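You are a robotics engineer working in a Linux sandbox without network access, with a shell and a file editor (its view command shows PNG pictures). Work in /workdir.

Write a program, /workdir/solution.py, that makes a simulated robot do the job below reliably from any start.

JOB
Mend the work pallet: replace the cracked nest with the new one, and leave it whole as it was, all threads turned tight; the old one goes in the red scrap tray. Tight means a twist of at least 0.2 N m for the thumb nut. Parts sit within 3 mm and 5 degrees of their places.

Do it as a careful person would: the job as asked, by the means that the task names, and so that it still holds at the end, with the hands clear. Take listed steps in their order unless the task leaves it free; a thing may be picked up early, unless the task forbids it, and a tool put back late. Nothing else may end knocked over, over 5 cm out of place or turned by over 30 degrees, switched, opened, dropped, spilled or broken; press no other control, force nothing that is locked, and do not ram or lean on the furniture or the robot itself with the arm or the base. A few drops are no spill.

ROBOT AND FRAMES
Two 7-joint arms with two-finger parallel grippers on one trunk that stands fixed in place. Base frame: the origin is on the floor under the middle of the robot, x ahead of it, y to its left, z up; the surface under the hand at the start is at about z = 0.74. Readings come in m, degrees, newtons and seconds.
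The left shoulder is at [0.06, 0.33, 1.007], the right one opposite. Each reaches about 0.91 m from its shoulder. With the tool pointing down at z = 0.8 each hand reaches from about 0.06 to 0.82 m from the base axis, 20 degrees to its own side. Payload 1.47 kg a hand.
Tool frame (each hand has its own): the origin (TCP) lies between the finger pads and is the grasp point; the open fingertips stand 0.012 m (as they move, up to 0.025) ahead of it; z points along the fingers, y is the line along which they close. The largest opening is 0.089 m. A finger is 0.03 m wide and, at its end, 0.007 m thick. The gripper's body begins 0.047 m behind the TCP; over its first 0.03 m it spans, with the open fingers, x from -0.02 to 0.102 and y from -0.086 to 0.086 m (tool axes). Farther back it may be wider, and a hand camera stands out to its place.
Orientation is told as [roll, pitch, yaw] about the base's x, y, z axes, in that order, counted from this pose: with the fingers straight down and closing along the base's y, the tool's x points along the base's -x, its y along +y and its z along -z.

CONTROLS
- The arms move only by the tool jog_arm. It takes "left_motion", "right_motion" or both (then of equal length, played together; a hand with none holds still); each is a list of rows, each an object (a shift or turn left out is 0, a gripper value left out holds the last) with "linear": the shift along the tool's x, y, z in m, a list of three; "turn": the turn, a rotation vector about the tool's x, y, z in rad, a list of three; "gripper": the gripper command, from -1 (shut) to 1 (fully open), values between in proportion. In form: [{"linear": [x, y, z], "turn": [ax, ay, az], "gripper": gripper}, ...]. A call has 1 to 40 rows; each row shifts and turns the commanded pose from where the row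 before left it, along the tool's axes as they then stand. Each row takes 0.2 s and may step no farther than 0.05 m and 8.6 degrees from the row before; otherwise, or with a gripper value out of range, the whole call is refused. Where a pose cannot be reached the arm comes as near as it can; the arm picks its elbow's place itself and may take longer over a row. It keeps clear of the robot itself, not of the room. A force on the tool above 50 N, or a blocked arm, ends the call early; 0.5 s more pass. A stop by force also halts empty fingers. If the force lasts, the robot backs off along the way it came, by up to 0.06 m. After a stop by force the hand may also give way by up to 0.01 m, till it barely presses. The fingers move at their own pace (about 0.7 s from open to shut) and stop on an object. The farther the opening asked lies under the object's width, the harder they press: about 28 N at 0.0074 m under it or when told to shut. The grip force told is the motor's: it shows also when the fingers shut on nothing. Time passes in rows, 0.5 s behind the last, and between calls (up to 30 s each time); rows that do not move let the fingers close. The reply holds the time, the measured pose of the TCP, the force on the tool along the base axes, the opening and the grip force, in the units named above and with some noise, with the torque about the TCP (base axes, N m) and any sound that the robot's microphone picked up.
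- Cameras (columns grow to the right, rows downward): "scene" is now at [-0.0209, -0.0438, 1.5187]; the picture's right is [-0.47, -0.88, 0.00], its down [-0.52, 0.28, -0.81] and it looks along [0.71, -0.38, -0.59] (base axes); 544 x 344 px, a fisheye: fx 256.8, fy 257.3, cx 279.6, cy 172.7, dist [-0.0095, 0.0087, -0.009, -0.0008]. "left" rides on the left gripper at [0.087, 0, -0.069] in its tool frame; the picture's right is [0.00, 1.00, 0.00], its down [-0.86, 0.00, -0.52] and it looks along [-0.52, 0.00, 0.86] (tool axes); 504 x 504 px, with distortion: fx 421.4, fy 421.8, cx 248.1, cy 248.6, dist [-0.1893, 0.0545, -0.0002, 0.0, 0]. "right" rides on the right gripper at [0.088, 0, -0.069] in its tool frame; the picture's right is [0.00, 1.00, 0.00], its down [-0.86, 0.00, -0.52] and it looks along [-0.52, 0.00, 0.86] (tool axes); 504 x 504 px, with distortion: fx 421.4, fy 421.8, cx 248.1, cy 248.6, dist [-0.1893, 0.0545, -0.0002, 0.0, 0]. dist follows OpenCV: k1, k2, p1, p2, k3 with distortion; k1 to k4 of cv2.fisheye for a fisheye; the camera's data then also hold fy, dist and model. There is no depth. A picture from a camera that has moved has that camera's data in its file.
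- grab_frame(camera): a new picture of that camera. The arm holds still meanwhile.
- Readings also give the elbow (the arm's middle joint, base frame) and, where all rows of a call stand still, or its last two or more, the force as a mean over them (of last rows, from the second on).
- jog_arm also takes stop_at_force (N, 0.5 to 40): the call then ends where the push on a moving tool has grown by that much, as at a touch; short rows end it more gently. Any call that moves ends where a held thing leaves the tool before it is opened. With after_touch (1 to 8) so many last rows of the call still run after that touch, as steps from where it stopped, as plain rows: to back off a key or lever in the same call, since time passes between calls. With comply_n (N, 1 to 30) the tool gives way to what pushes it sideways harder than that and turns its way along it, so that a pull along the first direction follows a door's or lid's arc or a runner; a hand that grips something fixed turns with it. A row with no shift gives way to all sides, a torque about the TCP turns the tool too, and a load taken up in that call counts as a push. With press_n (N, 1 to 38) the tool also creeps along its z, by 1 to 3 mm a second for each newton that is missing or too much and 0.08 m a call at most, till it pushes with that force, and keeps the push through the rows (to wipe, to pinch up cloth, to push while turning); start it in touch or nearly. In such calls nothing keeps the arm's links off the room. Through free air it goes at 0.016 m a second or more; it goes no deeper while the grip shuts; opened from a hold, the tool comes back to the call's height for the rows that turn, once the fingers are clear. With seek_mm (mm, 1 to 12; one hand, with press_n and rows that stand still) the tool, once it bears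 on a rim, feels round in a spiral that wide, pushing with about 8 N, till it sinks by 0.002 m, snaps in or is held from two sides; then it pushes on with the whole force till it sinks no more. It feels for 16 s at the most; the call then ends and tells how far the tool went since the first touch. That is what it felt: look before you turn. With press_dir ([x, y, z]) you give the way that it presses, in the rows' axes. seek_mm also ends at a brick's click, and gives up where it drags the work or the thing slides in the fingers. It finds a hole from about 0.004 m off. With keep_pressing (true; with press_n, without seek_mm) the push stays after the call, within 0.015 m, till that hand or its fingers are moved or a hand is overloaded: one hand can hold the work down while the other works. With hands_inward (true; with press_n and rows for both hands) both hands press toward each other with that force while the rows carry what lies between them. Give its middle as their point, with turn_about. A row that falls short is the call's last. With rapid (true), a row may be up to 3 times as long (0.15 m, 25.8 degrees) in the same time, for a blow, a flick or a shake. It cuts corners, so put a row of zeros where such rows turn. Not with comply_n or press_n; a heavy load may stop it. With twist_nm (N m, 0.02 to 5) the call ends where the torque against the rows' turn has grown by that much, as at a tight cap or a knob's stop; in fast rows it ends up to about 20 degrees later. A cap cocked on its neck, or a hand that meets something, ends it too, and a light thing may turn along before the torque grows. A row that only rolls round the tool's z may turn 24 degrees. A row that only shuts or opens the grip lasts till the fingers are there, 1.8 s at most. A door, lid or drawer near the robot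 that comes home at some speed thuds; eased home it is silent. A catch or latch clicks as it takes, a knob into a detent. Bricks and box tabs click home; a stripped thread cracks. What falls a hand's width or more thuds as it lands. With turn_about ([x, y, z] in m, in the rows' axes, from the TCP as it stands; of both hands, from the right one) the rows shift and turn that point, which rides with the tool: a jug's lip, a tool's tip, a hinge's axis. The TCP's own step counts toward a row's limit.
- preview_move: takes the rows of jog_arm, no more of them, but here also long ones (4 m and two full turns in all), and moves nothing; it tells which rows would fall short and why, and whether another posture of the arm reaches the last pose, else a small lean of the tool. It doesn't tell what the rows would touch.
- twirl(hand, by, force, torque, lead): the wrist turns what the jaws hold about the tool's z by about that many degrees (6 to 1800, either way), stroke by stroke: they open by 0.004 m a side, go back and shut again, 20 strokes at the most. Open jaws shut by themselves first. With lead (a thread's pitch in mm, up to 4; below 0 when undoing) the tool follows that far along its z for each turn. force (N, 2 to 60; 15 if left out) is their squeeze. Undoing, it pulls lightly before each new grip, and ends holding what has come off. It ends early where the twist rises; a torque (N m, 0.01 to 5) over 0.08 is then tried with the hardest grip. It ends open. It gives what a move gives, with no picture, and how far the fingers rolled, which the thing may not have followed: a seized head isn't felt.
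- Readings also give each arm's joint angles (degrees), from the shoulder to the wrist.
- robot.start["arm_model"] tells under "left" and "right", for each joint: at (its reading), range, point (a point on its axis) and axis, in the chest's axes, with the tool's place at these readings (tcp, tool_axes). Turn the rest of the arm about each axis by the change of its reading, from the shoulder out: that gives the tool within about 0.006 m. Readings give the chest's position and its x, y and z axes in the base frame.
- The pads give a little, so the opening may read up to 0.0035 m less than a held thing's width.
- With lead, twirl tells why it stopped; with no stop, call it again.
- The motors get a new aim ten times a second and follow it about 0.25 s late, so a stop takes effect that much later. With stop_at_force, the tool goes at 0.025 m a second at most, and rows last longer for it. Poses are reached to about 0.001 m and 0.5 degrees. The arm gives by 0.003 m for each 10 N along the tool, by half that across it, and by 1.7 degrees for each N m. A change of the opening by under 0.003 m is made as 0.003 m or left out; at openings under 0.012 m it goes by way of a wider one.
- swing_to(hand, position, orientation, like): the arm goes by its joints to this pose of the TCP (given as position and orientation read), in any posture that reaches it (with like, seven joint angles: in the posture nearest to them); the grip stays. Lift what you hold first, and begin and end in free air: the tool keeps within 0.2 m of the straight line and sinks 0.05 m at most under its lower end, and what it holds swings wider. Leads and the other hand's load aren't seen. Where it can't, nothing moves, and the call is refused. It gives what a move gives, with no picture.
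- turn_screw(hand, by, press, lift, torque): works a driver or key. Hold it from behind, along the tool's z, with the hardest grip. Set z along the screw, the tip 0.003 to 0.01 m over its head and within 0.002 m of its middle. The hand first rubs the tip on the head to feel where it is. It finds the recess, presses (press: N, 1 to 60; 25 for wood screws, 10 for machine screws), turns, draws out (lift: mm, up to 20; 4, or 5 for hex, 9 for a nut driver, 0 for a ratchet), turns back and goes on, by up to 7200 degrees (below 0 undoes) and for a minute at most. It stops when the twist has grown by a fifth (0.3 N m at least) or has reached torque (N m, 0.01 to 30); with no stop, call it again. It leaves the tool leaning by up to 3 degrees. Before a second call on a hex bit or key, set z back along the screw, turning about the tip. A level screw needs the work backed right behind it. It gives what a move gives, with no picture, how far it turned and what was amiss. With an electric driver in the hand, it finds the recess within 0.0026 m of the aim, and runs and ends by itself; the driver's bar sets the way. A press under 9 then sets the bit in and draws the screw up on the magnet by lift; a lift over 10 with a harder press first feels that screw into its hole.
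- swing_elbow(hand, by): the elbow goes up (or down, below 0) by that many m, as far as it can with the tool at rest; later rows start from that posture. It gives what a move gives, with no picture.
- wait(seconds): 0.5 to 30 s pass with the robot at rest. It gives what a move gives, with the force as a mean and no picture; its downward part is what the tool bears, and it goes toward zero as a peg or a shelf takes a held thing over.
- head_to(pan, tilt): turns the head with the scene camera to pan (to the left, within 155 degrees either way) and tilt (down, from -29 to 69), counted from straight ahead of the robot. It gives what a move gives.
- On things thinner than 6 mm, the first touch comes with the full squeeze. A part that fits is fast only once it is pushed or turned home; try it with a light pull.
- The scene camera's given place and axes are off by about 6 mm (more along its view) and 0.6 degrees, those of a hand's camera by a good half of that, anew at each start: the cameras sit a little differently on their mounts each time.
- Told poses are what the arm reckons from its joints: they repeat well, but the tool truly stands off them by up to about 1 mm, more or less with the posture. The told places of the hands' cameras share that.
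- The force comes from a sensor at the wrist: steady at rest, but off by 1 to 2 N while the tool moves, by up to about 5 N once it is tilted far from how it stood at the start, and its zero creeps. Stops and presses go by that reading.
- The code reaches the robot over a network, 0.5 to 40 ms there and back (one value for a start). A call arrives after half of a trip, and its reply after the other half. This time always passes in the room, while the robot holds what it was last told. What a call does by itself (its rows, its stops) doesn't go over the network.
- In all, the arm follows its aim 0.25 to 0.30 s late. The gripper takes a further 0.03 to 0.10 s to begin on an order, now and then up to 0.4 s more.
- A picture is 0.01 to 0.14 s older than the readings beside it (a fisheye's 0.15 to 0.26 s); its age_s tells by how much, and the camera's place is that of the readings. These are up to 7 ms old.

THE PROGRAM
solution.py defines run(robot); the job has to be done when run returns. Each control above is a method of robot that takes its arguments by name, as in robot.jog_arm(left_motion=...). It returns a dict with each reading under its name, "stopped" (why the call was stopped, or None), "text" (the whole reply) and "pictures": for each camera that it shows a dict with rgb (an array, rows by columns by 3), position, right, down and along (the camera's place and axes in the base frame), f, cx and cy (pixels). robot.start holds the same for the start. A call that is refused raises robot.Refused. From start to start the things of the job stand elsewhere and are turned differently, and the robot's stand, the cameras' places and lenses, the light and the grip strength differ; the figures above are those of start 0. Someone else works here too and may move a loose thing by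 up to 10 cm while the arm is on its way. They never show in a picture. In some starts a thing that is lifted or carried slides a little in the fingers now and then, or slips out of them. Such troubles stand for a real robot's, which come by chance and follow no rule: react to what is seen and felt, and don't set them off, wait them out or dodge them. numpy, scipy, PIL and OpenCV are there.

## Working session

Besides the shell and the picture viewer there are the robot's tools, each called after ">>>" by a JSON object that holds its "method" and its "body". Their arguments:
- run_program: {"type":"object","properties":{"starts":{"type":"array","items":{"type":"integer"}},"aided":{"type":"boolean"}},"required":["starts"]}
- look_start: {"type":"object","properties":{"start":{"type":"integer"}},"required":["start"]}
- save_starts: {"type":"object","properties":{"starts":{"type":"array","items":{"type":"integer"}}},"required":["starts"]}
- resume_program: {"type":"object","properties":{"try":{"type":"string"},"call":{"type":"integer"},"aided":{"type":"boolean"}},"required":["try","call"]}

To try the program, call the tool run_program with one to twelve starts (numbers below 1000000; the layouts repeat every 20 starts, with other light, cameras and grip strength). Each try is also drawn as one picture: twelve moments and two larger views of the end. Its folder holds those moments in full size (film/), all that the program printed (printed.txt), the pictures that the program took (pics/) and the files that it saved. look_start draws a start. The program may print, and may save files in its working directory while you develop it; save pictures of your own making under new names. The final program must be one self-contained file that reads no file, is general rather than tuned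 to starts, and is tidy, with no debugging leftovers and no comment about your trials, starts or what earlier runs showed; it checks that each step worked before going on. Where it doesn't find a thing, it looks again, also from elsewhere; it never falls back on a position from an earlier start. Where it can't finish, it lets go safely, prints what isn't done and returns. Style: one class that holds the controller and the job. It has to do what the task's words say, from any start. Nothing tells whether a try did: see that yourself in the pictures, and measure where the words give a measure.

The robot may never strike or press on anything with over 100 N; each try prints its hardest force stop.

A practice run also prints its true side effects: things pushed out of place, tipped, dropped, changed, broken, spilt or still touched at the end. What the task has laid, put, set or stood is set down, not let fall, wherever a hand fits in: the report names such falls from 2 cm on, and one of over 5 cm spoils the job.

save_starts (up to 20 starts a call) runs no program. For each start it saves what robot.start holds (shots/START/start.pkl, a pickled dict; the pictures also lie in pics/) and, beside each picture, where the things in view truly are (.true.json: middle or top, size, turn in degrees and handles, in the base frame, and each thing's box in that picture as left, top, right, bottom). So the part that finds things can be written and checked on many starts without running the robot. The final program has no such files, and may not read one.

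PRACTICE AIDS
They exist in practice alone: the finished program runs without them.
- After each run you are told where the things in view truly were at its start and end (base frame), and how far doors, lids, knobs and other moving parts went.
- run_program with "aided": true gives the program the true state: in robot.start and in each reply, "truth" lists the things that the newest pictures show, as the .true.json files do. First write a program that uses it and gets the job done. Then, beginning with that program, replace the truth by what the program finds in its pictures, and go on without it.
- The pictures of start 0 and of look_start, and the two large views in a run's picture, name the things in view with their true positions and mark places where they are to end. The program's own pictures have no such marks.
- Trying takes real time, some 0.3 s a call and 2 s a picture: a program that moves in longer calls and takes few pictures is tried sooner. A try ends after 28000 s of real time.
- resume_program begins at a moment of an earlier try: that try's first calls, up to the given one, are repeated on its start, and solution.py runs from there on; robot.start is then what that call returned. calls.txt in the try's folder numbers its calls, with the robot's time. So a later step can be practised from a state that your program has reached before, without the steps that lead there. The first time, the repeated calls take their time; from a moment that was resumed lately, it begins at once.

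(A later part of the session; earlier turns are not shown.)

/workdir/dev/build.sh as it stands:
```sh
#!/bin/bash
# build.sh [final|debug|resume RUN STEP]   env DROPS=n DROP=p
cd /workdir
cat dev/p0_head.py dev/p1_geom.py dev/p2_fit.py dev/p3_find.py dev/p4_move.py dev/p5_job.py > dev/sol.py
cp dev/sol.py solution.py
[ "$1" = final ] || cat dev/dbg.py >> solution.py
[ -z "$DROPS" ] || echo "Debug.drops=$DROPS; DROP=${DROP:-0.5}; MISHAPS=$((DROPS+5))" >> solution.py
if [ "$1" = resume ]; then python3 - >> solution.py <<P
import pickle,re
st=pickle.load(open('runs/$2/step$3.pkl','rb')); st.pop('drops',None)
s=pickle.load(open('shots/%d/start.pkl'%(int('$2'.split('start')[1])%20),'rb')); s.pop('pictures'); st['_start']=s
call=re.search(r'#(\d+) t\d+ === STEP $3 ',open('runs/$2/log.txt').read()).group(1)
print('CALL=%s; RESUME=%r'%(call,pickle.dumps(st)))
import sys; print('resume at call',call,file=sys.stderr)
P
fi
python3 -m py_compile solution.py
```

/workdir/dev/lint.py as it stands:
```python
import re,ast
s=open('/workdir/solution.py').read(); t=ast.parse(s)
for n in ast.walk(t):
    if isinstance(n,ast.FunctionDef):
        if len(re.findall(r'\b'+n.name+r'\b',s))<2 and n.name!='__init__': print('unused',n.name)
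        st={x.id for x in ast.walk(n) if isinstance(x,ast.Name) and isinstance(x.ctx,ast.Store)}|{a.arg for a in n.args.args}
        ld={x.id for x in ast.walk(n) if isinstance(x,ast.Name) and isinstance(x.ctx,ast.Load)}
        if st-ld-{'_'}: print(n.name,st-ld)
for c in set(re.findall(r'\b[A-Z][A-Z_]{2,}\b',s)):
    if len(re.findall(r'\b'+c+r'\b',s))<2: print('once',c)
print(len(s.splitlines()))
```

>>> {"method": "run_program", "body": {"starts": [141,142,145,146,147,150,155,158], "aided": true}}

```text
start 141: the program ran to its end; ended at 946 s after 547 calls; force stops 0; side effects: none; picture: runs/040_start141/film.png
truly, at the start (base frame, m): number four pallet middle [0.407, -0.056, 0.763], turned -101.0 degrees; new nest middle [0.334, 0.229, 0.755], turned 27.0 degrees; clamp frame middle [0.407, -0.056, 0.77], turned -101.0 degrees; thumb nut middle [0.417, -0.003, 0.787], turned -101.0 degrees; thumb nut middle [0.397, -0.109, 0.787], turned -101.0 degrees; cracked nest middle [0.407, -0.056, 0.775], turned -101.0 degrees; red scrap tray top [0.51, -0.23, 0.744], turned -90.0 degrees; pallet leaflet middle [0.656, 0.091, 0.873], turned -110.0 degrees; red scrap tray middle [0.51, -0.23, 0.755], turned -90.0 degrees
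truly, at the end (base frame, m): number four pallet middle [0.399, -0.048, 0.763], turned -97.0 degrees; new nest middle [0.399, -0.048, 0.775], turned -97.0 degrees; clamp frame middle [0.398, -0.047, 0.77], turned -97.0 degrees; thumb nut middle [0.405, 0.006, 0.787], turned 41.0 degrees; thumb nut middle [0.393, -0.102, 0.787], turned -167.0 degrees; cracked nest middle [0.512, -0.229, 0.759], turned -70.0 degrees; red scrap tray top [0.51, -0.23, 0.744], turned -90.0 degrees
Mishap: the first thumb nut is not seen clearly in the fingers.
Mishap: the clamp frame was dropped.
Mishap: the clamp frame was dropped (feel).
Mishap: the clamp frame is not seen clearly in the fingers.
The first thumb nut is tight at 0.29 N m.
The second thumb nut is tight at 0.28 N m.
The pallet is mended.

start 142: the program ran to its end; ended at 1041 s after 616 calls; force stops 0; side effects: none; picture: runs/040_start142/film.png
truly, at the start (base frame, m): number four pallet middle [0.455, 0.112, 0.763], turned -99.0 degrees; new nest middle [0.317, 0.356, 0.755], turned -54.0 degrees; clamp frame middle [0.455, 0.112, 0.77], turned -99.0 degrees; thumb nut middle [0.463, 0.166, 0.787], turned -99.0 degrees; thumb nut middle [0.446, 0.059, 0.787], turned -99.0 degrees; cracked nest middle [0.455, 0.112, 0.775], turned -99.0 degrees; red scrap tray top [0.46, -0.18, 0.744], turned -90.0 degrees; red scrap tray middle [0.46, -0.18, 0.755], turned -90.0 degrees; pallet leaflet middle [0.685, -0.058, 0.873], turned -80.0 degrees
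truly, at the end (base frame, m): number four pallet middle [0.478, 0.103, 0.763], turned -95.0 degrees; new nest middle [0.478, 0.103, 0.775], turned -95.0 degrees; clamp frame middle [0.478, 0.103, 0.77], turned -95.0 degrees; thumb nut middle [0.483, 0.157, 0.787], turned -26.0 degrees; thumb nut middle [0.473, 0.05, 0.787], turned -57.0 degrees; cracked nest middle [0.462, -0.181, 0.759], turned -128.0 degrees; red scrap tray top [0.46, -0.18, 0.744], turned -90.0 degrees
Mishap: the first thumb nut was dropped.
Mishap: the second thumb nut was dropped (hem).
Mishap: the new nest is not seen clearly in the fingers.
Mishap: the clamp frame is not seen clearly in the fingers.
The first thumb nut is tight at 0.32 N m.
The second thumb nut is tight at 0.33 N m.
The pallet is mended.

start 145: the program ran to its end; ended at 1014 s after 600 calls; force stops 0; side effects: none; picture: runs/040_start145/film.png
truly, at the start (base frame, m): number four pallet middle [0.488, 0.022, 0.763], turned -112.0 degrees; new nest middle [0.536, 0.227, 0.755], turned 24.0 degrees; clamp frame middle [0.488, 0.022, 0.77], turned -112.0 degrees; thumb nut middle [0.508, 0.072, 0.787], turned -112.0 degrees; thumb nut middle [0.468, -0.028, 0.787], turned -112.0 degrees; cracked nest middle [0.488, 0.022, 0.775], turned -112.0 degrees; red scrap tray top [0.56, -0.18, 0.744], turned -90.0 degrees; red scrap tray middle [0.56, -0.18, 0.755], turned -90.0 degrees; pallet leaflet middle [0.794, -0.023, 0.873], turned -105.0 degrees
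truly, at the end (base frame, m): number four pallet middle [0.509, 0.017, 0.763], turned -113.0 degrees; new nest middle [0.509, 0.016, 0.775], turned 67.0 degrees; clamp frame middle [0.51, 0.016, 0.77], turned -113.0 degrees; thumb nut middle [0.53, 0.066, 0.787], turned -157.0 degrees; thumb nut middle [0.488, -0.033, 0.787], turned -107.0 degrees; cracked nest middle [0.563, -0.178, 0.759], turned -80.0 degrees; red scrap tray top [0.56, -0.18, 0.744], turned -90.0 degrees
Mishap: the first thumb nut is not seen clearly in the fingers.
Mishap: the second thumb nut was dropped.
Mishap: the clamp frame slipped out of the fingers.
Mishap: the cracked nest was dropped (feel).
Mishap: the clamp frame is not seen clearly in the fingers.
The first thumb nut is tight at 0.28 N m.
The second thumb nut is tight at 0.34 N m.
The pallet is mended.

start 146: the program ran to its end; ended at 900 s after 523 calls; force stops 0; side effects: none; picture: runs/040_start146/film.png
truly, at the start (base frame, m): number four pallet middle [0.357, 0.031, 0.763], turned -100.0 degrees; new nest middle [0.508, 0.116, 0.755], turned 143.0 degrees; clamp frame middle [0.357, 0.031, 0.77], turned -100.0 degrees; thumb nut middle [0.367, 0.084, 0.787], turned -100.0 degrees; thumb nut middle [0.348, -0.022, 0.787], turned -100.0 degrees; cracked nest middle [0.357, 0.031, 0.775], turned -100.0 degrees; red scrap tray top [0.46, -0.23, 0.744], turned -90.0 degrees; pallet leaflet middle [0.714, 0.098, 0.873], turned -95.0 degrees; red scrap tray middle [0.46, -0.23, 0.755], turned -90.0 degrees
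truly, at the end (base frame, m): number four pallet middle [0.368, 0.035, 0.763], turned -92.0 degrees; new nest middle [0.369, 0.035, 0.775], turned 88.0 degrees; clamp frame middle [0.369, 0.035, 0.77], turned -92.0 degrees; thumb nut middle [0.37, 0.089, 0.787], turned 71.0 degrees; thumb nut middle [0.367, -0.019, 0.787], turned -138.0 degrees; cracked nest middle [0.462, -0.23, 0.759], turned -70.0 degrees; red scrap tray top [0.46, -0.23, 0.744], turned -90.0 degrees
Mishap: the first thumb nut is not seen clearly in the fingers.
Mishap: the second thumb nut was dropped.
Mishap: the clamp frame is not seen clearly in the fingers.
The first thumb nut is tight at 0.31 N m.
The second thumb nut is tight at 0.30 N m.
The pallet is mended.

start 147: the program ran to its end; ended at 1073 s after 643 calls; force stops 0; side effects: none; picture: runs/040_start147/film.png
truly, at the start (base frame, m): number four pallet middle [0.365, -0.091, 0.763], turned -84.0 degrees; new nest middle [0.463, 0.08, 0.755], turned 160.0 degrees; clamp frame middle [0.365, -0.091, 0.77], turned -84.0 degrees; thumb nut middle [0.359, -0.037, 0.787], turned -84.0 degrees; thumb nut middle [0.371, -0.145, 0.787], turned -84.0 degrees; cracked nest middle [0.365, -0.091, 0.775], turned -84.0 degrees; red scrap tray top [0.46, -0.28, 0.744], turned -90.0 degrees; red scrap tray middle [0.46, -0.28, 0.755], turned -90.0 degrees; pallet leaflet middle [0.677, -0.023, 0.873], turned -101.0 degrees
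truly, at the end (base frame, m): number four pallet middle [0.376, -0.08, 0.763], turned -82.0 degrees; new nest middle [0.377, -0.08, 0.775], turned 98.0 degrees; clamp frame middle [0.377, -0.079, 0.77], turned -82.0 degrees; thumb nut middle [0.368, -0.026, 0.787], turned 166.0 degrees; thumb nut middle [0.384, -0.133, 0.787], turned -165.0 degrees; cracked nest middle [0.461, -0.278, 0.759], turned -84.0 degrees; red scrap tray top [0.46, -0.28, 0.744], turned -90.0 degrees; red scrap tray middle [0.46, -0.28, 0.755], turned -90.0 degrees
Mishap: the second thumb nut was dropped (feel).
Mishap: the second thumb nut was dropped (feel).
Mishap: the second thumb nut is not seen clearly in the fingers.
Mishap: the new nest slipped out of the fingers.
Mishap: the clamp frame slipped out of the fingers.
Mishap: the clamp frame is not seen clearly in the fingers.
The first thumb nut is tight at 0.31 N m.
The second thumb nut is tight at 0.31 N m.
The pallet is mended.

start 150: the program ran to its end; ended at 1085 s after 653 calls; force stops 0; side effects: none; picture: runs/040_start150/film.png
truly, at the start (base frame, m): number four pallet middle [0.572, -0.042, 0.763], turned -95.0 degrees; new nest middle [0.498, 0.248, 0.755], turned 144.0 degrees; clamp frame middle [0.572, -0.042, 0.77], turned -95.0 degrees; thumb nut middle [0.577, 0.012, 0.787], turned -95.0 degrees; thumb nut middle [0.567, -0.096, 0.787], turned -95.0 degrees; cracked nest middle [0.572, -0.042, 0.775], turned -95.0 degrees; red scrap tray top [0.56, -0.23, 0.744], turned -90.0 degrees; red scrap tray middle [0.56, -0.23, 0.755], turned -90.0 degrees; pallet leaflet middle [0.775, 0.103, 0.873], turned -82.0 degrees
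truly, at the end (base frame, m): number four pallet middle [0.582, -0.036, 0.763], turned -100.0 degrees; new nest middle [0.583, -0.036, 0.775], turned 80.0 degrees; clamp frame middle [0.583, -0.037, 0.77], turned -100.0 degrees; thumb nut middle [0.592, 0.017, 0.787], turned -133.0 degrees; thumb nut middle [0.572, -0.089, 0.787], turned -82.0 degrees; cracked nest middle [0.56, -0.23, 0.759], turned -95.0 degrees; red scrap tray top [0.56, -0.23, 0.744], turned -90.0 degrees
Mishap: the second thumb nut was dropped (hem).
Mishap: the second thumb nut was dropped (hem).
Mishap: the new nest is not seen clearly in the fingers.
Mishap: the clamp frame is not seen clearly in the fingers.
The first thumb nut is tight at 0.29 N m.
The second thumb nut is tight at 0.30 N m.
The pallet is mended.

start 155: the program ran to its end; ended at 968 s after 554 calls; force stops 0; side effects: none; picture: runs/040_start155/film.png
truly, at the start (base frame, m): number four pallet middle [0.433, -0.006, 0.763], turned -133.0 degrees; new nest middle [0.349, 0.223, 0.755], turned -100.0 degrees; clamp frame middle [0.433, -0.006, 0.77], turned -133.0 degrees; thumb nut middle [0.469, 0.034, 0.787], turned -133.0 degrees; thumb nut middle [0.396, -0.046, 0.787], turned -133.0 degrees; cracked nest middle [0.433, -0.006, 0.775], turned -133.0 degrees; red scrap tray top [0.46, -0.23, 0.744], turned -90.0 degrees; red scrap tray middle [0.46, -0.23, 0.755], turned -90.0 degrees; pallet leaflet middle [0.703, 0.127, 0.873], turned -76.0 degrees
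truly, at the end (base frame, m): number four pallet middle [0.43, -0.009, 0.763], turned -134.0 degrees; new nest middle [0.43, -0.009, 0.775], turned -134.0 degrees; clamp frame middle [0.43, -0.009, 0.77], turned -134.0 degrees; thumb nut middle [0.468, 0.03, 0.787], turned 120.0 degrees; thumb nut middle [0.393, -0.048, 0.787], turned -94.0 degrees; cracked nest middle [0.462, -0.23, 0.759], turned -72.0 degrees; red scrap tray top [0.46, -0.23, 0.744], turned -90.0 degrees
Mishap: the first thumb nut is not seen clearly in the fingers.
Mishap: the clamp frame was dropped.
Mishap: the clamp frame was dropped.
Mishap: the clamp frame is not seen clearly in the fingers.
The first thumb nut is tight at 0.30 N m.
The second thumb nut is tight at 0.30 N m.
The pallet is mended.

start 158: the program ran to its end; ended at 1046 s after 595 calls; force stops 0; side effects: none; picture: runs/040_start158/film.png
truly, at the start (base frame, m): number four pallet middle [0.429, 0.196, 0.763], turned -109.0 degrees; new nest middle [0.553, 0.351, 0.755], turned 86.0 degrees; clamp frame middle [0.429, 0.196, 0.77], turned -109.0 degrees; thumb nut middle [0.447, 0.247, 0.787], turned -109.0 degrees; thumb nut middle [0.411, 0.145, 0.787], turned -109.0 degrees; cracked nest middle [0.429, 0.196, 0.775], turned -109.0 degrees; red scrap tray top [0.525, -0.006, 0.744], turned -86.0 degrees; red scrap tray middle [0.525, -0.006, 0.755], turned -86.0 degrees; pallet leaflet middle [0.77, 0.09, 0.873], turned -78.0 degrees
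truly, at the end (base frame, m): number four pallet middle [0.444, 0.195, 0.763], turned -99.0 degrees; new nest middle [0.444, 0.195, 0.775], turned 81.0 degrees; clamp frame middle [0.444, 0.196, 0.77], turned -100.0 degrees; thumb nut middle [0.453, 0.248, 0.787], turned -90.0 degrees; thumb nut middle [0.435, 0.141, 0.787], turned 152.0 degrees; cracked nest middle [0.527, -0.006, 0.759], turned -139.0 degrees; red scrap tray top [0.525, -0.006, 0.744], turned -86.0 degrees
Mishap: the first thumb nut was dropped (hem).
Mishap: the first thumb nut was dropped (feel).
Mishap: the cracked nest is not seen clearly in the fingers.
Mishap: the clamp frame is not seen clearly in the fingers.
The first thumb nut is tight at 0.30 N m.
The second thumb nut is tight at 0.29 N m.
The pallet is mended.
```

```bash
cd /workdir; dev/build.sh final; python3 dev/lint.py | tail -1; awk 'length>110' solution.py | wc -l; grep -c -i "truth\|pickle\|open(\|debug\|imwrite\|trial\|start [0-9]" solution.py; tail -3 solution.py; cp solution.py dev/final_041.py
```

```text
1622
0
0

def run(robot):
    PalletMender(robot).run()
```

>>> {"method": "run_program", "body": {"starts": [415,416,417,418,419,420,421,422,423,424,428,430]}}

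```text
start 415: the program ran to its end; ended at 856 s after 495 calls; force stops 0; side effects: none; picture: runs/041_start415/film.png
truly, at the start (base frame, m): number four pallet middle [0.433, -0.006, 0.763], turned -133.0 degrees; new nest middle [0.349, 0.223, 0.755], turned -100.0 degrees; clamp frame middle [0.433, -0.006, 0.77], turned -133.0 degrees; thumb nut middle [0.469, 0.034, 0.787], turned -133.0 degrees; thumb nut middle [0.396, -0.046, 0.787], turned -133.0 degrees; cracked nest middle [0.433, -0.006, 0.775], turned -133.0 degrees; red scrap tray top [0.46, -0.23, 0.744], turned -90.0 degrees; red scrap tray middle [0.46, -0.23, 0.755], turned -90.0 degrees; pallet leaflet middle [0.703, 0.127, 0.873], turned -76.0 degrees
truly, at the end (base frame, m): number four pallet middle [0.447, -0.005, 0.763], turned -136.0 degrees; new nest middle [0.447, -0.005, 0.775], turned -137.0 degrees; clamp frame middle [0.448, -0.006, 0.77], turned -137.0 degrees; thumb nut middle [0.486, 0.032, 0.787], turned -5.0 degrees; thumb nut middle [0.408, -0.042, 0.787], turned 161.0 degrees; cracked nest middle [0.464, -0.229, 0.759], turned -72.0 degrees; red scrap tray top [0.46, -0.23, 0.744], turned -90.0 degrees
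The first thumb nut is tight at 0.28 N m.
The second thumb nut is tight at 0.31 N m.
The pallet is mended.

start 416: the program ran to its end; ended at 782 s after 447 calls; force stops 0; side effects: none; picture: runs/041_start416/film.png
truly, at the start (base frame, m): number four pallet middle [0.335, 0.12, 0.763], turned -104.0 degrees; new nest middle [0.459, 0.073, 0.755], turned -176.0 degrees; clamp frame middle [0.335, 0.12, 0.77], turned -104.0 degrees; thumb nut middle [0.348, 0.172, 0.787], turned -104.0 degrees; thumb nut middle [0.322, 0.068, 0.787], turned -104.0 degrees; cracked nest middle [0.335, 0.12, 0.775], turned -104.0 degrees; red scrap tray top [0.46, -0.13, 0.744], turned -90.0 degrees; red scrap tray middle [0.46, -0.13, 0.755], turned -90.0 degrees; pallet leaflet middle [0.698, 0.062, 0.873], turned -94.0 degrees
truly, at the end (base frame, m): number four pallet middle [0.343, 0.114, 0.763], turned -91.0 degrees; new nest middle [0.343, 0.114, 0.775], turned -91.0 degrees; clamp frame middle [0.343, 0.114, 0.77], turned -90.0 degrees; thumb nut middle [0.344, 0.168, 0.787], turned -69.0 degrees; thumb nut middle [0.342, 0.06, 0.787], turned -71.0 degrees; cracked nest middle [0.461, -0.13, 0.759], turned -133.0 degrees; red scrap tray top [0.46, -0.13, 0.744], turned -90.0 degrees; module tray middle [0.515, -0.735, 0.746], turned -90.0 degrees
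The first thumb nut is tight at 0.31 N m.
The second thumb nut is tight at 0.32 N m.
The pallet is mended.

start 417: the program ran to its end; ended at 888 s after 511 calls; force stops 0; side effects: none; picture: runs/041_start417/film.png
truly, at the start (base frame, m): number four pallet middle [0.392, -0.003, 0.763], turned -84.0 degrees; new nest middle [0.457, 0.15, 0.755], turned 62.0 degrees; clamp frame middle [0.392, -0.003, 0.77], turned -84.0 degrees; thumb nut middle [0.386, 0.05, 0.787], turned -84.0 degrees; thumb nut middle [0.397, -0.057, 0.787], turned -84.0 degrees; cracked nest middle [0.392, -0.003, 0.775], turned -84.0 degrees; red scrap tray top [0.46, -0.23, 0.744], turned -90.0 degrees; red scrap tray middle [0.46, -0.23, 0.755], turned -90.0 degrees; pallet leaflet middle [0.694, 0.047, 0.873], turned -85.0 degrees
truly, at the end (base frame, m): number four pallet middle [0.4, 0.006, 0.763], turned -83.0 degrees; new nest middle [0.4, 0.006, 0.775], turned 97.0 degrees; clamp frame middle [0.401, 0.006, 0.77], turned -83.0 degrees; thumb nut middle [0.393, 0.059, 0.787], turned -149.0 degrees; thumb nut middle [0.407, -0.048, 0.787], turned 163.0 degrees; cracked nest middle [0.463, -0.229, 0.759], turned -84.0 degrees; red scrap tray top [0.46, -0.23, 0.744], turned -90.0 degrees
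Mishap: the fingers did not close squarely on the clamp frame.
The first thumb nut is tight at 0.31 N m.
The second thumb nut is tight at 0.29 N m.
The pallet is mended.

start 418: the program ran to its end; ended at 817 s after 468 calls; force stops 0; side effects: none; picture: runs/041_start418/film.png
truly, at the start (base frame, m): number four pallet middle [0.429, 0.196, 0.763], turned -109.0 degrees; new nest middle [0.553, 0.351, 0.755], turned 86.0 degrees; clamp frame middle [0.429, 0.196, 0.77], turned -109.0 degrees; thumb nut middle [0.447, 0.247, 0.787], turned -109.0 degrees; thumb nut middle [0.411, 0.145, 0.787], turned -109.0 degrees; cracked nest middle [0.429, 0.196, 0.775], turned -109.0 degrees; red scrap tray top [0.525, -0.006, 0.744], turned -86.0 degrees; red scrap tray middle [0.525, -0.006, 0.755], turned -86.0 degrees; pallet leaflet middle [0.77, 0.09, 0.873], turned -78.0 degrees
truly, at the end (base frame, m): number four pallet middle [0.447, 0.198, 0.763], turned -106.0 degrees; new nest middle [0.447, 0.198, 0.775], turned 74.0 degrees; clamp frame middle [0.447, 0.198, 0.77], turned -106.0 degrees; thumb nut middle [0.462, 0.25, 0.787], turned -60.0 degrees; thumb nut middle [0.433, 0.146, 0.787], turned -73.0 degrees; cracked nest middle [0.527, -0.006, 0.759], turned -109.0 degrees; red scrap tray top [0.525, -0.006, 0.744], turned -86.0 degrees
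The first thumb nut is tight at 0.29 N m.
The second thumb nut is tight at 0.31 N m.
The pallet is mended.

start 419: the program ran to its end; ended at 901 s after 503 calls; force stops 0; side effects: none; picture: runs/041_start419/film.png
truly, at the start (base frame, m): number four pallet middle [0.34, 0.043, 0.763], turned -127.0 degrees; new nest middle [0.482, 0.188, 0.755], turned -108.0 degrees; clamp frame middle [0.34, 0.043, 0.77], turned -127.0 degrees; thumb nut middle [0.373, 0.086, 0.787], turned -127.0 degrees; thumb nut middle [0.308, 0.0, 0.787], turned -127.0 degrees; cracked nest middle [0.34, 0.043, 0.775], turned -127.0 degrees; red scrap tray top [0.46, -0.18, 0.744], turned -90.0 degrees; red scrap tray middle [0.46, -0.18, 0.755], turned -90.0 degrees; pallet leaflet middle [0.645, 0.093, 0.873], turned -92.0 degrees
truly, at the end (base frame, m): number four pallet middle [0.343, 0.038, 0.763], turned -132.0 degrees; new nest middle [0.343, 0.038, 0.775], turned -132.0 degrees; clamp frame middle [0.343, 0.039, 0.77], turned -131.0 degrees; thumb nut middle [0.379, 0.079, 0.787], turned -78.0 degrees; thumb nut middle [0.307, -0.002, 0.787], turned 40.0 degrees; cracked nest middle [0.462, -0.18, 0.759], turned -127.0 degrees; red scrap tray top [0.46, -0.18, 0.744], turned -90.0 degrees
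Mishap: the first thumb nut slipped out of the fingers.
The first thumb nut is tight at 0.32 N m.
The second thumb nut is tight at 0.34 N m.
The pallet is mended.

start 420: the program ran to its end; ended at 819 s after 476 calls; force stops 0; side effects: none; picture: runs/041_start420/film.png
truly, at the start (base frame, m): number four pallet middle [0.484, -0.024, 0.763], turned -112.0 degrees; new nest middle [0.665, 0.176, 0.755], turned -10.0 degrees; clamp frame middle [0.484, -0.024, 0.77], turned -112.0 degrees; thumb nut middle [0.504, 0.026, 0.787], turned -112.0 degrees; thumb nut middle [0.464, -0.074, 0.787], turned -112.0 degrees; cracked nest middle [0.484, -0.024, 0.775], turned -112.0 degrees; red scrap tray top [0.51, -0.28, 0.744], turned -90.0 degrees; red scrap tray middle [0.51, -0.28, 0.755], turned -90.0 degrees; pallet leaflet middle [0.758, -0.145, 0.873], turned -100.0 degrees
truly, at the end (base frame, m): number four pallet middle [0.493, -0.025, 0.763], turned -116.0 degrees; new nest middle [0.494, -0.025, 0.775], turned -116.0 degrees; clamp frame middle [0.493, -0.025, 0.77], turned -116.0 degrees; thumb nut middle [0.517, 0.024, 0.787], turned -94.0 degrees; thumb nut middle [0.47, -0.073, 0.787], turned 137.0 degrees; cracked nest middle [0.513, -0.279, 0.759], turned -81.0 degrees; red scrap tray top [0.51, -0.28, 0.744], turned -90.0 degrees
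The first thumb nut is tight at 0.27 N m.
The second thumb nut is tight at 0.33 N m.
The pallet is mended.

start 421: the program ran to its end; ended at 914 s after 497 calls; force stops 0; side effects: none; picture: runs/041_start421/film.png
truly, at the start (base frame, m): number four pallet middle [0.407, -0.056, 0.763], turned -101.0 degrees; new nest middle [0.334, 0.229, 0.755], turned 27.0 degrees; clamp frame middle [0.407, -0.056, 0.77], turned -101.0 degrees; thumb nut middle [0.417, -0.003, 0.787], turned -101.0 degrees; thumb nut middle [0.397, -0.109, 0.787], turned -101.0 degrees; cracked nest middle [0.407, -0.056, 0.775], turned -101.0 degrees; red scrap tray top [0.51, -0.23, 0.744], turned -90.0 degrees; pallet leaflet middle [0.656, 0.091, 0.873], turned -110.0 degrees; red scrap tray middle [0.51, -0.23, 0.755], turned -90.0 degrees
truly, at the end (base frame, m): number four pallet middle [0.419, -0.065, 0.763], turned -96.0 degrees; new nest middle [0.418, -0.066, 0.775], turned 84.0 degrees; clamp frame middle [0.418, -0.065, 0.77], turned -96.0 degrees; thumb nut middle [0.424, -0.012, 0.787], turned -76.0 degrees; thumb nut middle [0.413, -0.119, 0.787], turned -72.0 degrees; cracked nest middle [0.513, -0.23, 0.759], turned -71.0 degrees; red scrap tray top [0.51, -0.23, 0.744], turned -90.0 degrees
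Mishap: the clamp frame slipped out of the fingers.
The first thumb nut is tight at 0.29 N m.
The second thumb nut is tight at 0.33 N m.
The pallet is mended.

start 422: the program ran to its end; ended at 831 s after 486 calls; force stops 0; side effects: none; picture: runs/041_start422/film.png
truly, at the start (base frame, m): number four pallet middle [0.455, 0.112, 0.763], turned -99.0 degrees; new nest middle [0.317, 0.356, 0.755], turned -54.0 degrees; clamp frame middle [0.455, 0.112, 0.77], turned -99.0 degrees; thumb nut middle [0.463, 0.166, 0.787], turned -99.0 degrees; thumb nut middle [0.446, 0.059, 0.787], turned -99.0 degrees; cracked nest middle [0.455, 0.112, 0.775], turned -99.0 degrees; red scrap tray top [0.46, -0.18, 0.744], turned -90.0 degrees; pallet leaflet middle [0.685, -0.058, 0.873], turned -80.0 degrees; red scrap tray middle [0.46, -0.18, 0.755], turned -90.0 degrees
truly, at the end (base frame, m): number four pallet middle [0.46, 0.107, 0.763], turned -102.0 degrees; new nest middle [0.46, 0.107, 0.775], turned -102.0 degrees; clamp frame middle [0.46, 0.107, 0.77], turned -101.0 degrees; thumb nut middle [0.471, 0.16, 0.787], turned 160.0 degrees; thumb nut middle [0.449, 0.054, 0.787], turned 15.0 degrees; cracked nest middle [0.462, -0.181, 0.759], turned -128.0 degrees; red scrap tray top [0.46, -0.18, 0.744], turned -90.0 degrees
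The first thumb nut is tight at 0.27 N m.
Mishap: the second thumb nut slipped out of the fingers.
The second thumb nut is tight at 0.31 N m.
The pallet is mended.

start 423: the program ran to its end; ended at 858 s after 499 calls; force stops 0; side effects: none; picture: runs/041_start423/film.png
truly, at the start (base frame, m): number four pallet middle [0.526, -0.07, 0.763], turned -74.0 degrees; new nest middle [0.377, -0.06, 0.755], turned -54.0 degrees; clamp frame middle [0.526, -0.07, 0.77], turned -74.0 degrees; thumb nut middle [0.511, -0.018, 0.787], turned -74.0 degrees; thumb nut middle [0.541, -0.122, 0.787], turned -74.0 degrees; cracked nest middle [0.526, -0.07, 0.775], turned -74.0 degrees; red scrap tray top [0.51, -0.28, 0.744], turned -90.0 degrees; red scrap tray middle [0.51, -0.28, 0.755], turned -90.0 degrees; pallet leaflet middle [0.77, -0.058, 0.873], turned -108.0 degrees
truly, at the end (base frame, m): number four pallet middle [0.528, -0.059, 0.763], turned -78.0 degrees; new nest middle [0.528, -0.059, 0.775], turned -78.0 degrees; clamp frame middle [0.528, -0.059, 0.77], turned -78.0 degrees; thumb nut middle [0.517, -0.006, 0.787], turned 110.0 degrees; thumb nut middle [0.54, -0.112, 0.787], turned -158.0 degrees; cracked nest middle [0.511, -0.28, 0.759], turned -73.0 degrees; red scrap tray top [0.51, -0.28, 0.744], turned -90.0 degrees
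The first thumb nut is tight at 0.28 N m.
The second thumb nut is tight at 0.32 N m.
The pallet is mended.

start 424: the program ran to its end; ended at 772 s after 451 calls; force stops 0; side effects: none; picture: runs/041_start424/film.png
truly, at the start (base frame, m): number four pallet middle [0.442, 0.118, 0.763], turned -136.0 degrees; new nest middle [0.435, 0.286, 0.755], turned -72.0 degrees; clamp frame middle [0.442, 0.118, 0.77], turned -136.0 degrees; thumb nut middle [0.481, 0.155, 0.787], turned -136.0 degrees; thumb nut middle [0.403, 0.08, 0.787], turned -136.0 degrees; cracked nest middle [0.442, 0.118, 0.775], turned -136.0 degrees; red scrap tray top [0.506, -0.058, 0.744], turned 179.0 degrees; red scrap tray middle [0.506, -0.058, 0.755], turned 179.0 degrees; pallet leaflet middle [0.698, 0.163, 0.873], turned -90.0 degrees
truly, at the end (base frame, m): number four pallet middle [0.442, 0.111, 0.763], turned -141.0 degrees; new nest middle [0.442, 0.111, 0.775], turned -141.0 degrees; clamp frame middle [0.441, 0.111, 0.77], turned -141.0 degrees; thumb nut middle [0.484, 0.145, 0.787], turned -121.0 degrees; thumb nut middle [0.4, 0.077, 0.787], turned -3.0 degrees; cracked nest middle [0.506, -0.058, 0.759], turned -135.0 degrees; red scrap tray top [0.506, -0.058, 0.744], turned 179.0 degrees
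The first thumb nut is tight at 0.29 N m.
The second thumb nut is tight at 0.33 N m.
The pallet is mended.

start 428: the program ran to its end; ended at 840 s after 471 calls; force stops 0; side effects: none; picture: runs/041_start428/film.png
truly, at the start (base frame, m): number four pallet middle [0.33, 0.121, 0.763], turned -100.0 degrees; new nest middle [0.443, 0.105, 0.755], turned -100.0 degrees; clamp frame middle [0.33, 0.121, 0.77], turned -100.0 degrees; thumb nut middle [0.339, 0.174, 0.787], turned -100.0 degrees; thumb nut middle [0.321, 0.068, 0.787], turned -100.0 degrees; cracked nest middle [0.33, 0.121, 0.775], turned -100.0 degrees; red scrap tray top [0.421, -0.089, 0.744], turned 180.0 degrees; red scrap tray middle [0.421, -0.089, 0.755], turned 180.0 degrees; pallet leaflet middle [0.687, 0.147, 0.873], turned -95.0 degrees
truly, at the end (base frame, m): number four pallet middle [0.345, 0.112, 0.763], turned -96.0 degrees; new nest middle [0.345, 0.111, 0.775], turned -96.0 degrees; clamp frame middle [0.345, 0.111, 0.77], turned -96.0 degrees; thumb nut middle [0.351, 0.165, 0.787], turned -98.0 degrees; thumb nut middle [0.34, 0.058, 0.787], turned -78.0 degrees; cracked nest middle [0.423, -0.089, 0.759], turned -129.0 degrees; red scrap tray top [0.421, -0.089, 0.744], turned -180.0 degrees
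The first thumb nut is tight at 0.32 N m.
Mishap: the fingers did not close squarely on the second thumb nut.
The second thumb nut is tight at 0.32 N m.
The pallet is mended.

start 430: the program ran to its end; ended at 863 s after 505 calls; force stops 0; side effects: none; picture: runs/041_start430/film.png
truly, at the start (base frame, m): number four pallet middle [0.572, -0.042, 0.763], turned -95.0 degrees; new nest middle [0.498, 0.248, 0.755], turned 144.0 degrees; clamp frame middle [0.572, -0.042, 0.77], turned -95.0 degrees; thumb nut middle [0.577, 0.012, 0.787], turned -95.0 degrees; thumb nut middle [0.567, -0.096, 0.787], turned -95.0 degrees; cracked nest middle [0.572, -0.042, 0.775], turned -95.0 degrees; red scrap tray top [0.56, -0.23, 0.744], turned -90.0 degrees; red scrap tray middle [0.56, -0.23, 0.755], turned -90.0 degrees; pallet leaflet middle [0.775, 0.103, 0.873], turned -82.0 degrees
truly, at the end (base frame, m): number four pallet middle [0.594, -0.047, 0.763], turned -94.0 degrees; new nest middle [0.594, -0.046, 0.775], turned 86.0 degrees; clamp frame middle [0.594, -0.047, 0.77], turned -94.0 degrees; thumb nut middle [0.597, 0.007, 0.787], turned -90.0 degrees; thumb nut middle [0.59, -0.1, 0.787], turned -85.0 degrees; cracked nest middle [0.562, -0.228, 0.759], turned -94.0 degrees; red scrap tray top [0.56, -0.23, 0.744], turned -90.0 degrees
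The first thumb nut is tight at 0.29 N m.
The second thumb nut is tight at 0.29 N m.
The pallet is mended.
```

View /workdir/runs/041_start421/film.png

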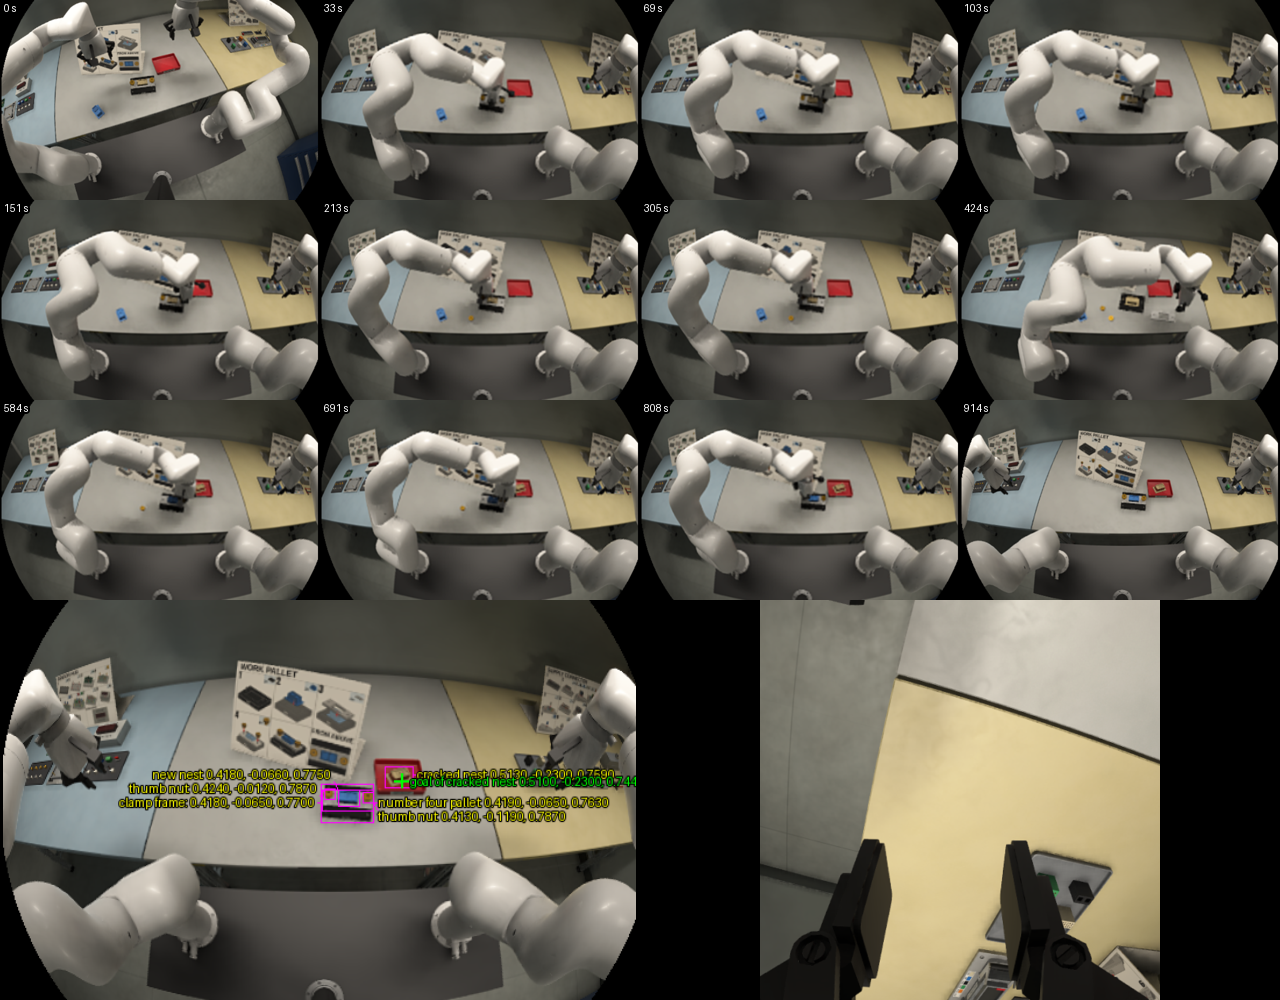

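```bash
cd /workdir; cmp solution.py dev/final_041.py && cmp solution.py runs/041_start421/solution.py && echo same; grep -c "^class " solution.py; python3 - <<'E'
import cv2,numpy as np,glob
ims=[cv2.putText(cv2.resize(cv2.imread(sorted(glob.glob(d+'/pics/*.png'))[-1]),(300,300),interpolation=cv2.INTER_AREA),d[-3:],(4,16),0,0.55,(0,0,255),2) for d in sorted(glob.glob('runs/041_*'))]
cv2.imwrite('/tmp/a.png',np.vstack([np.hstack(ims[i:i+4]) for i in (0,4,8)]))
E
```

```text
same
1
```

View /tmp/a.png

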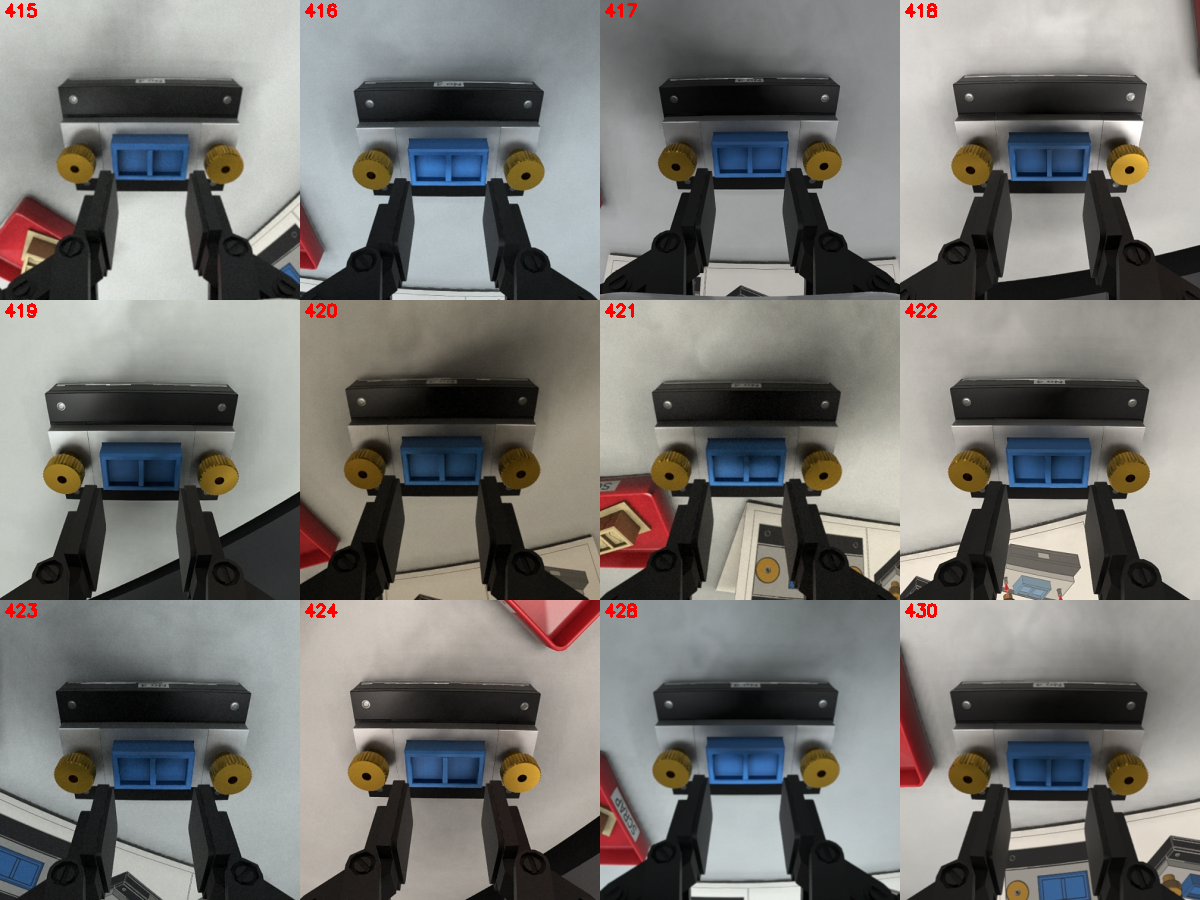

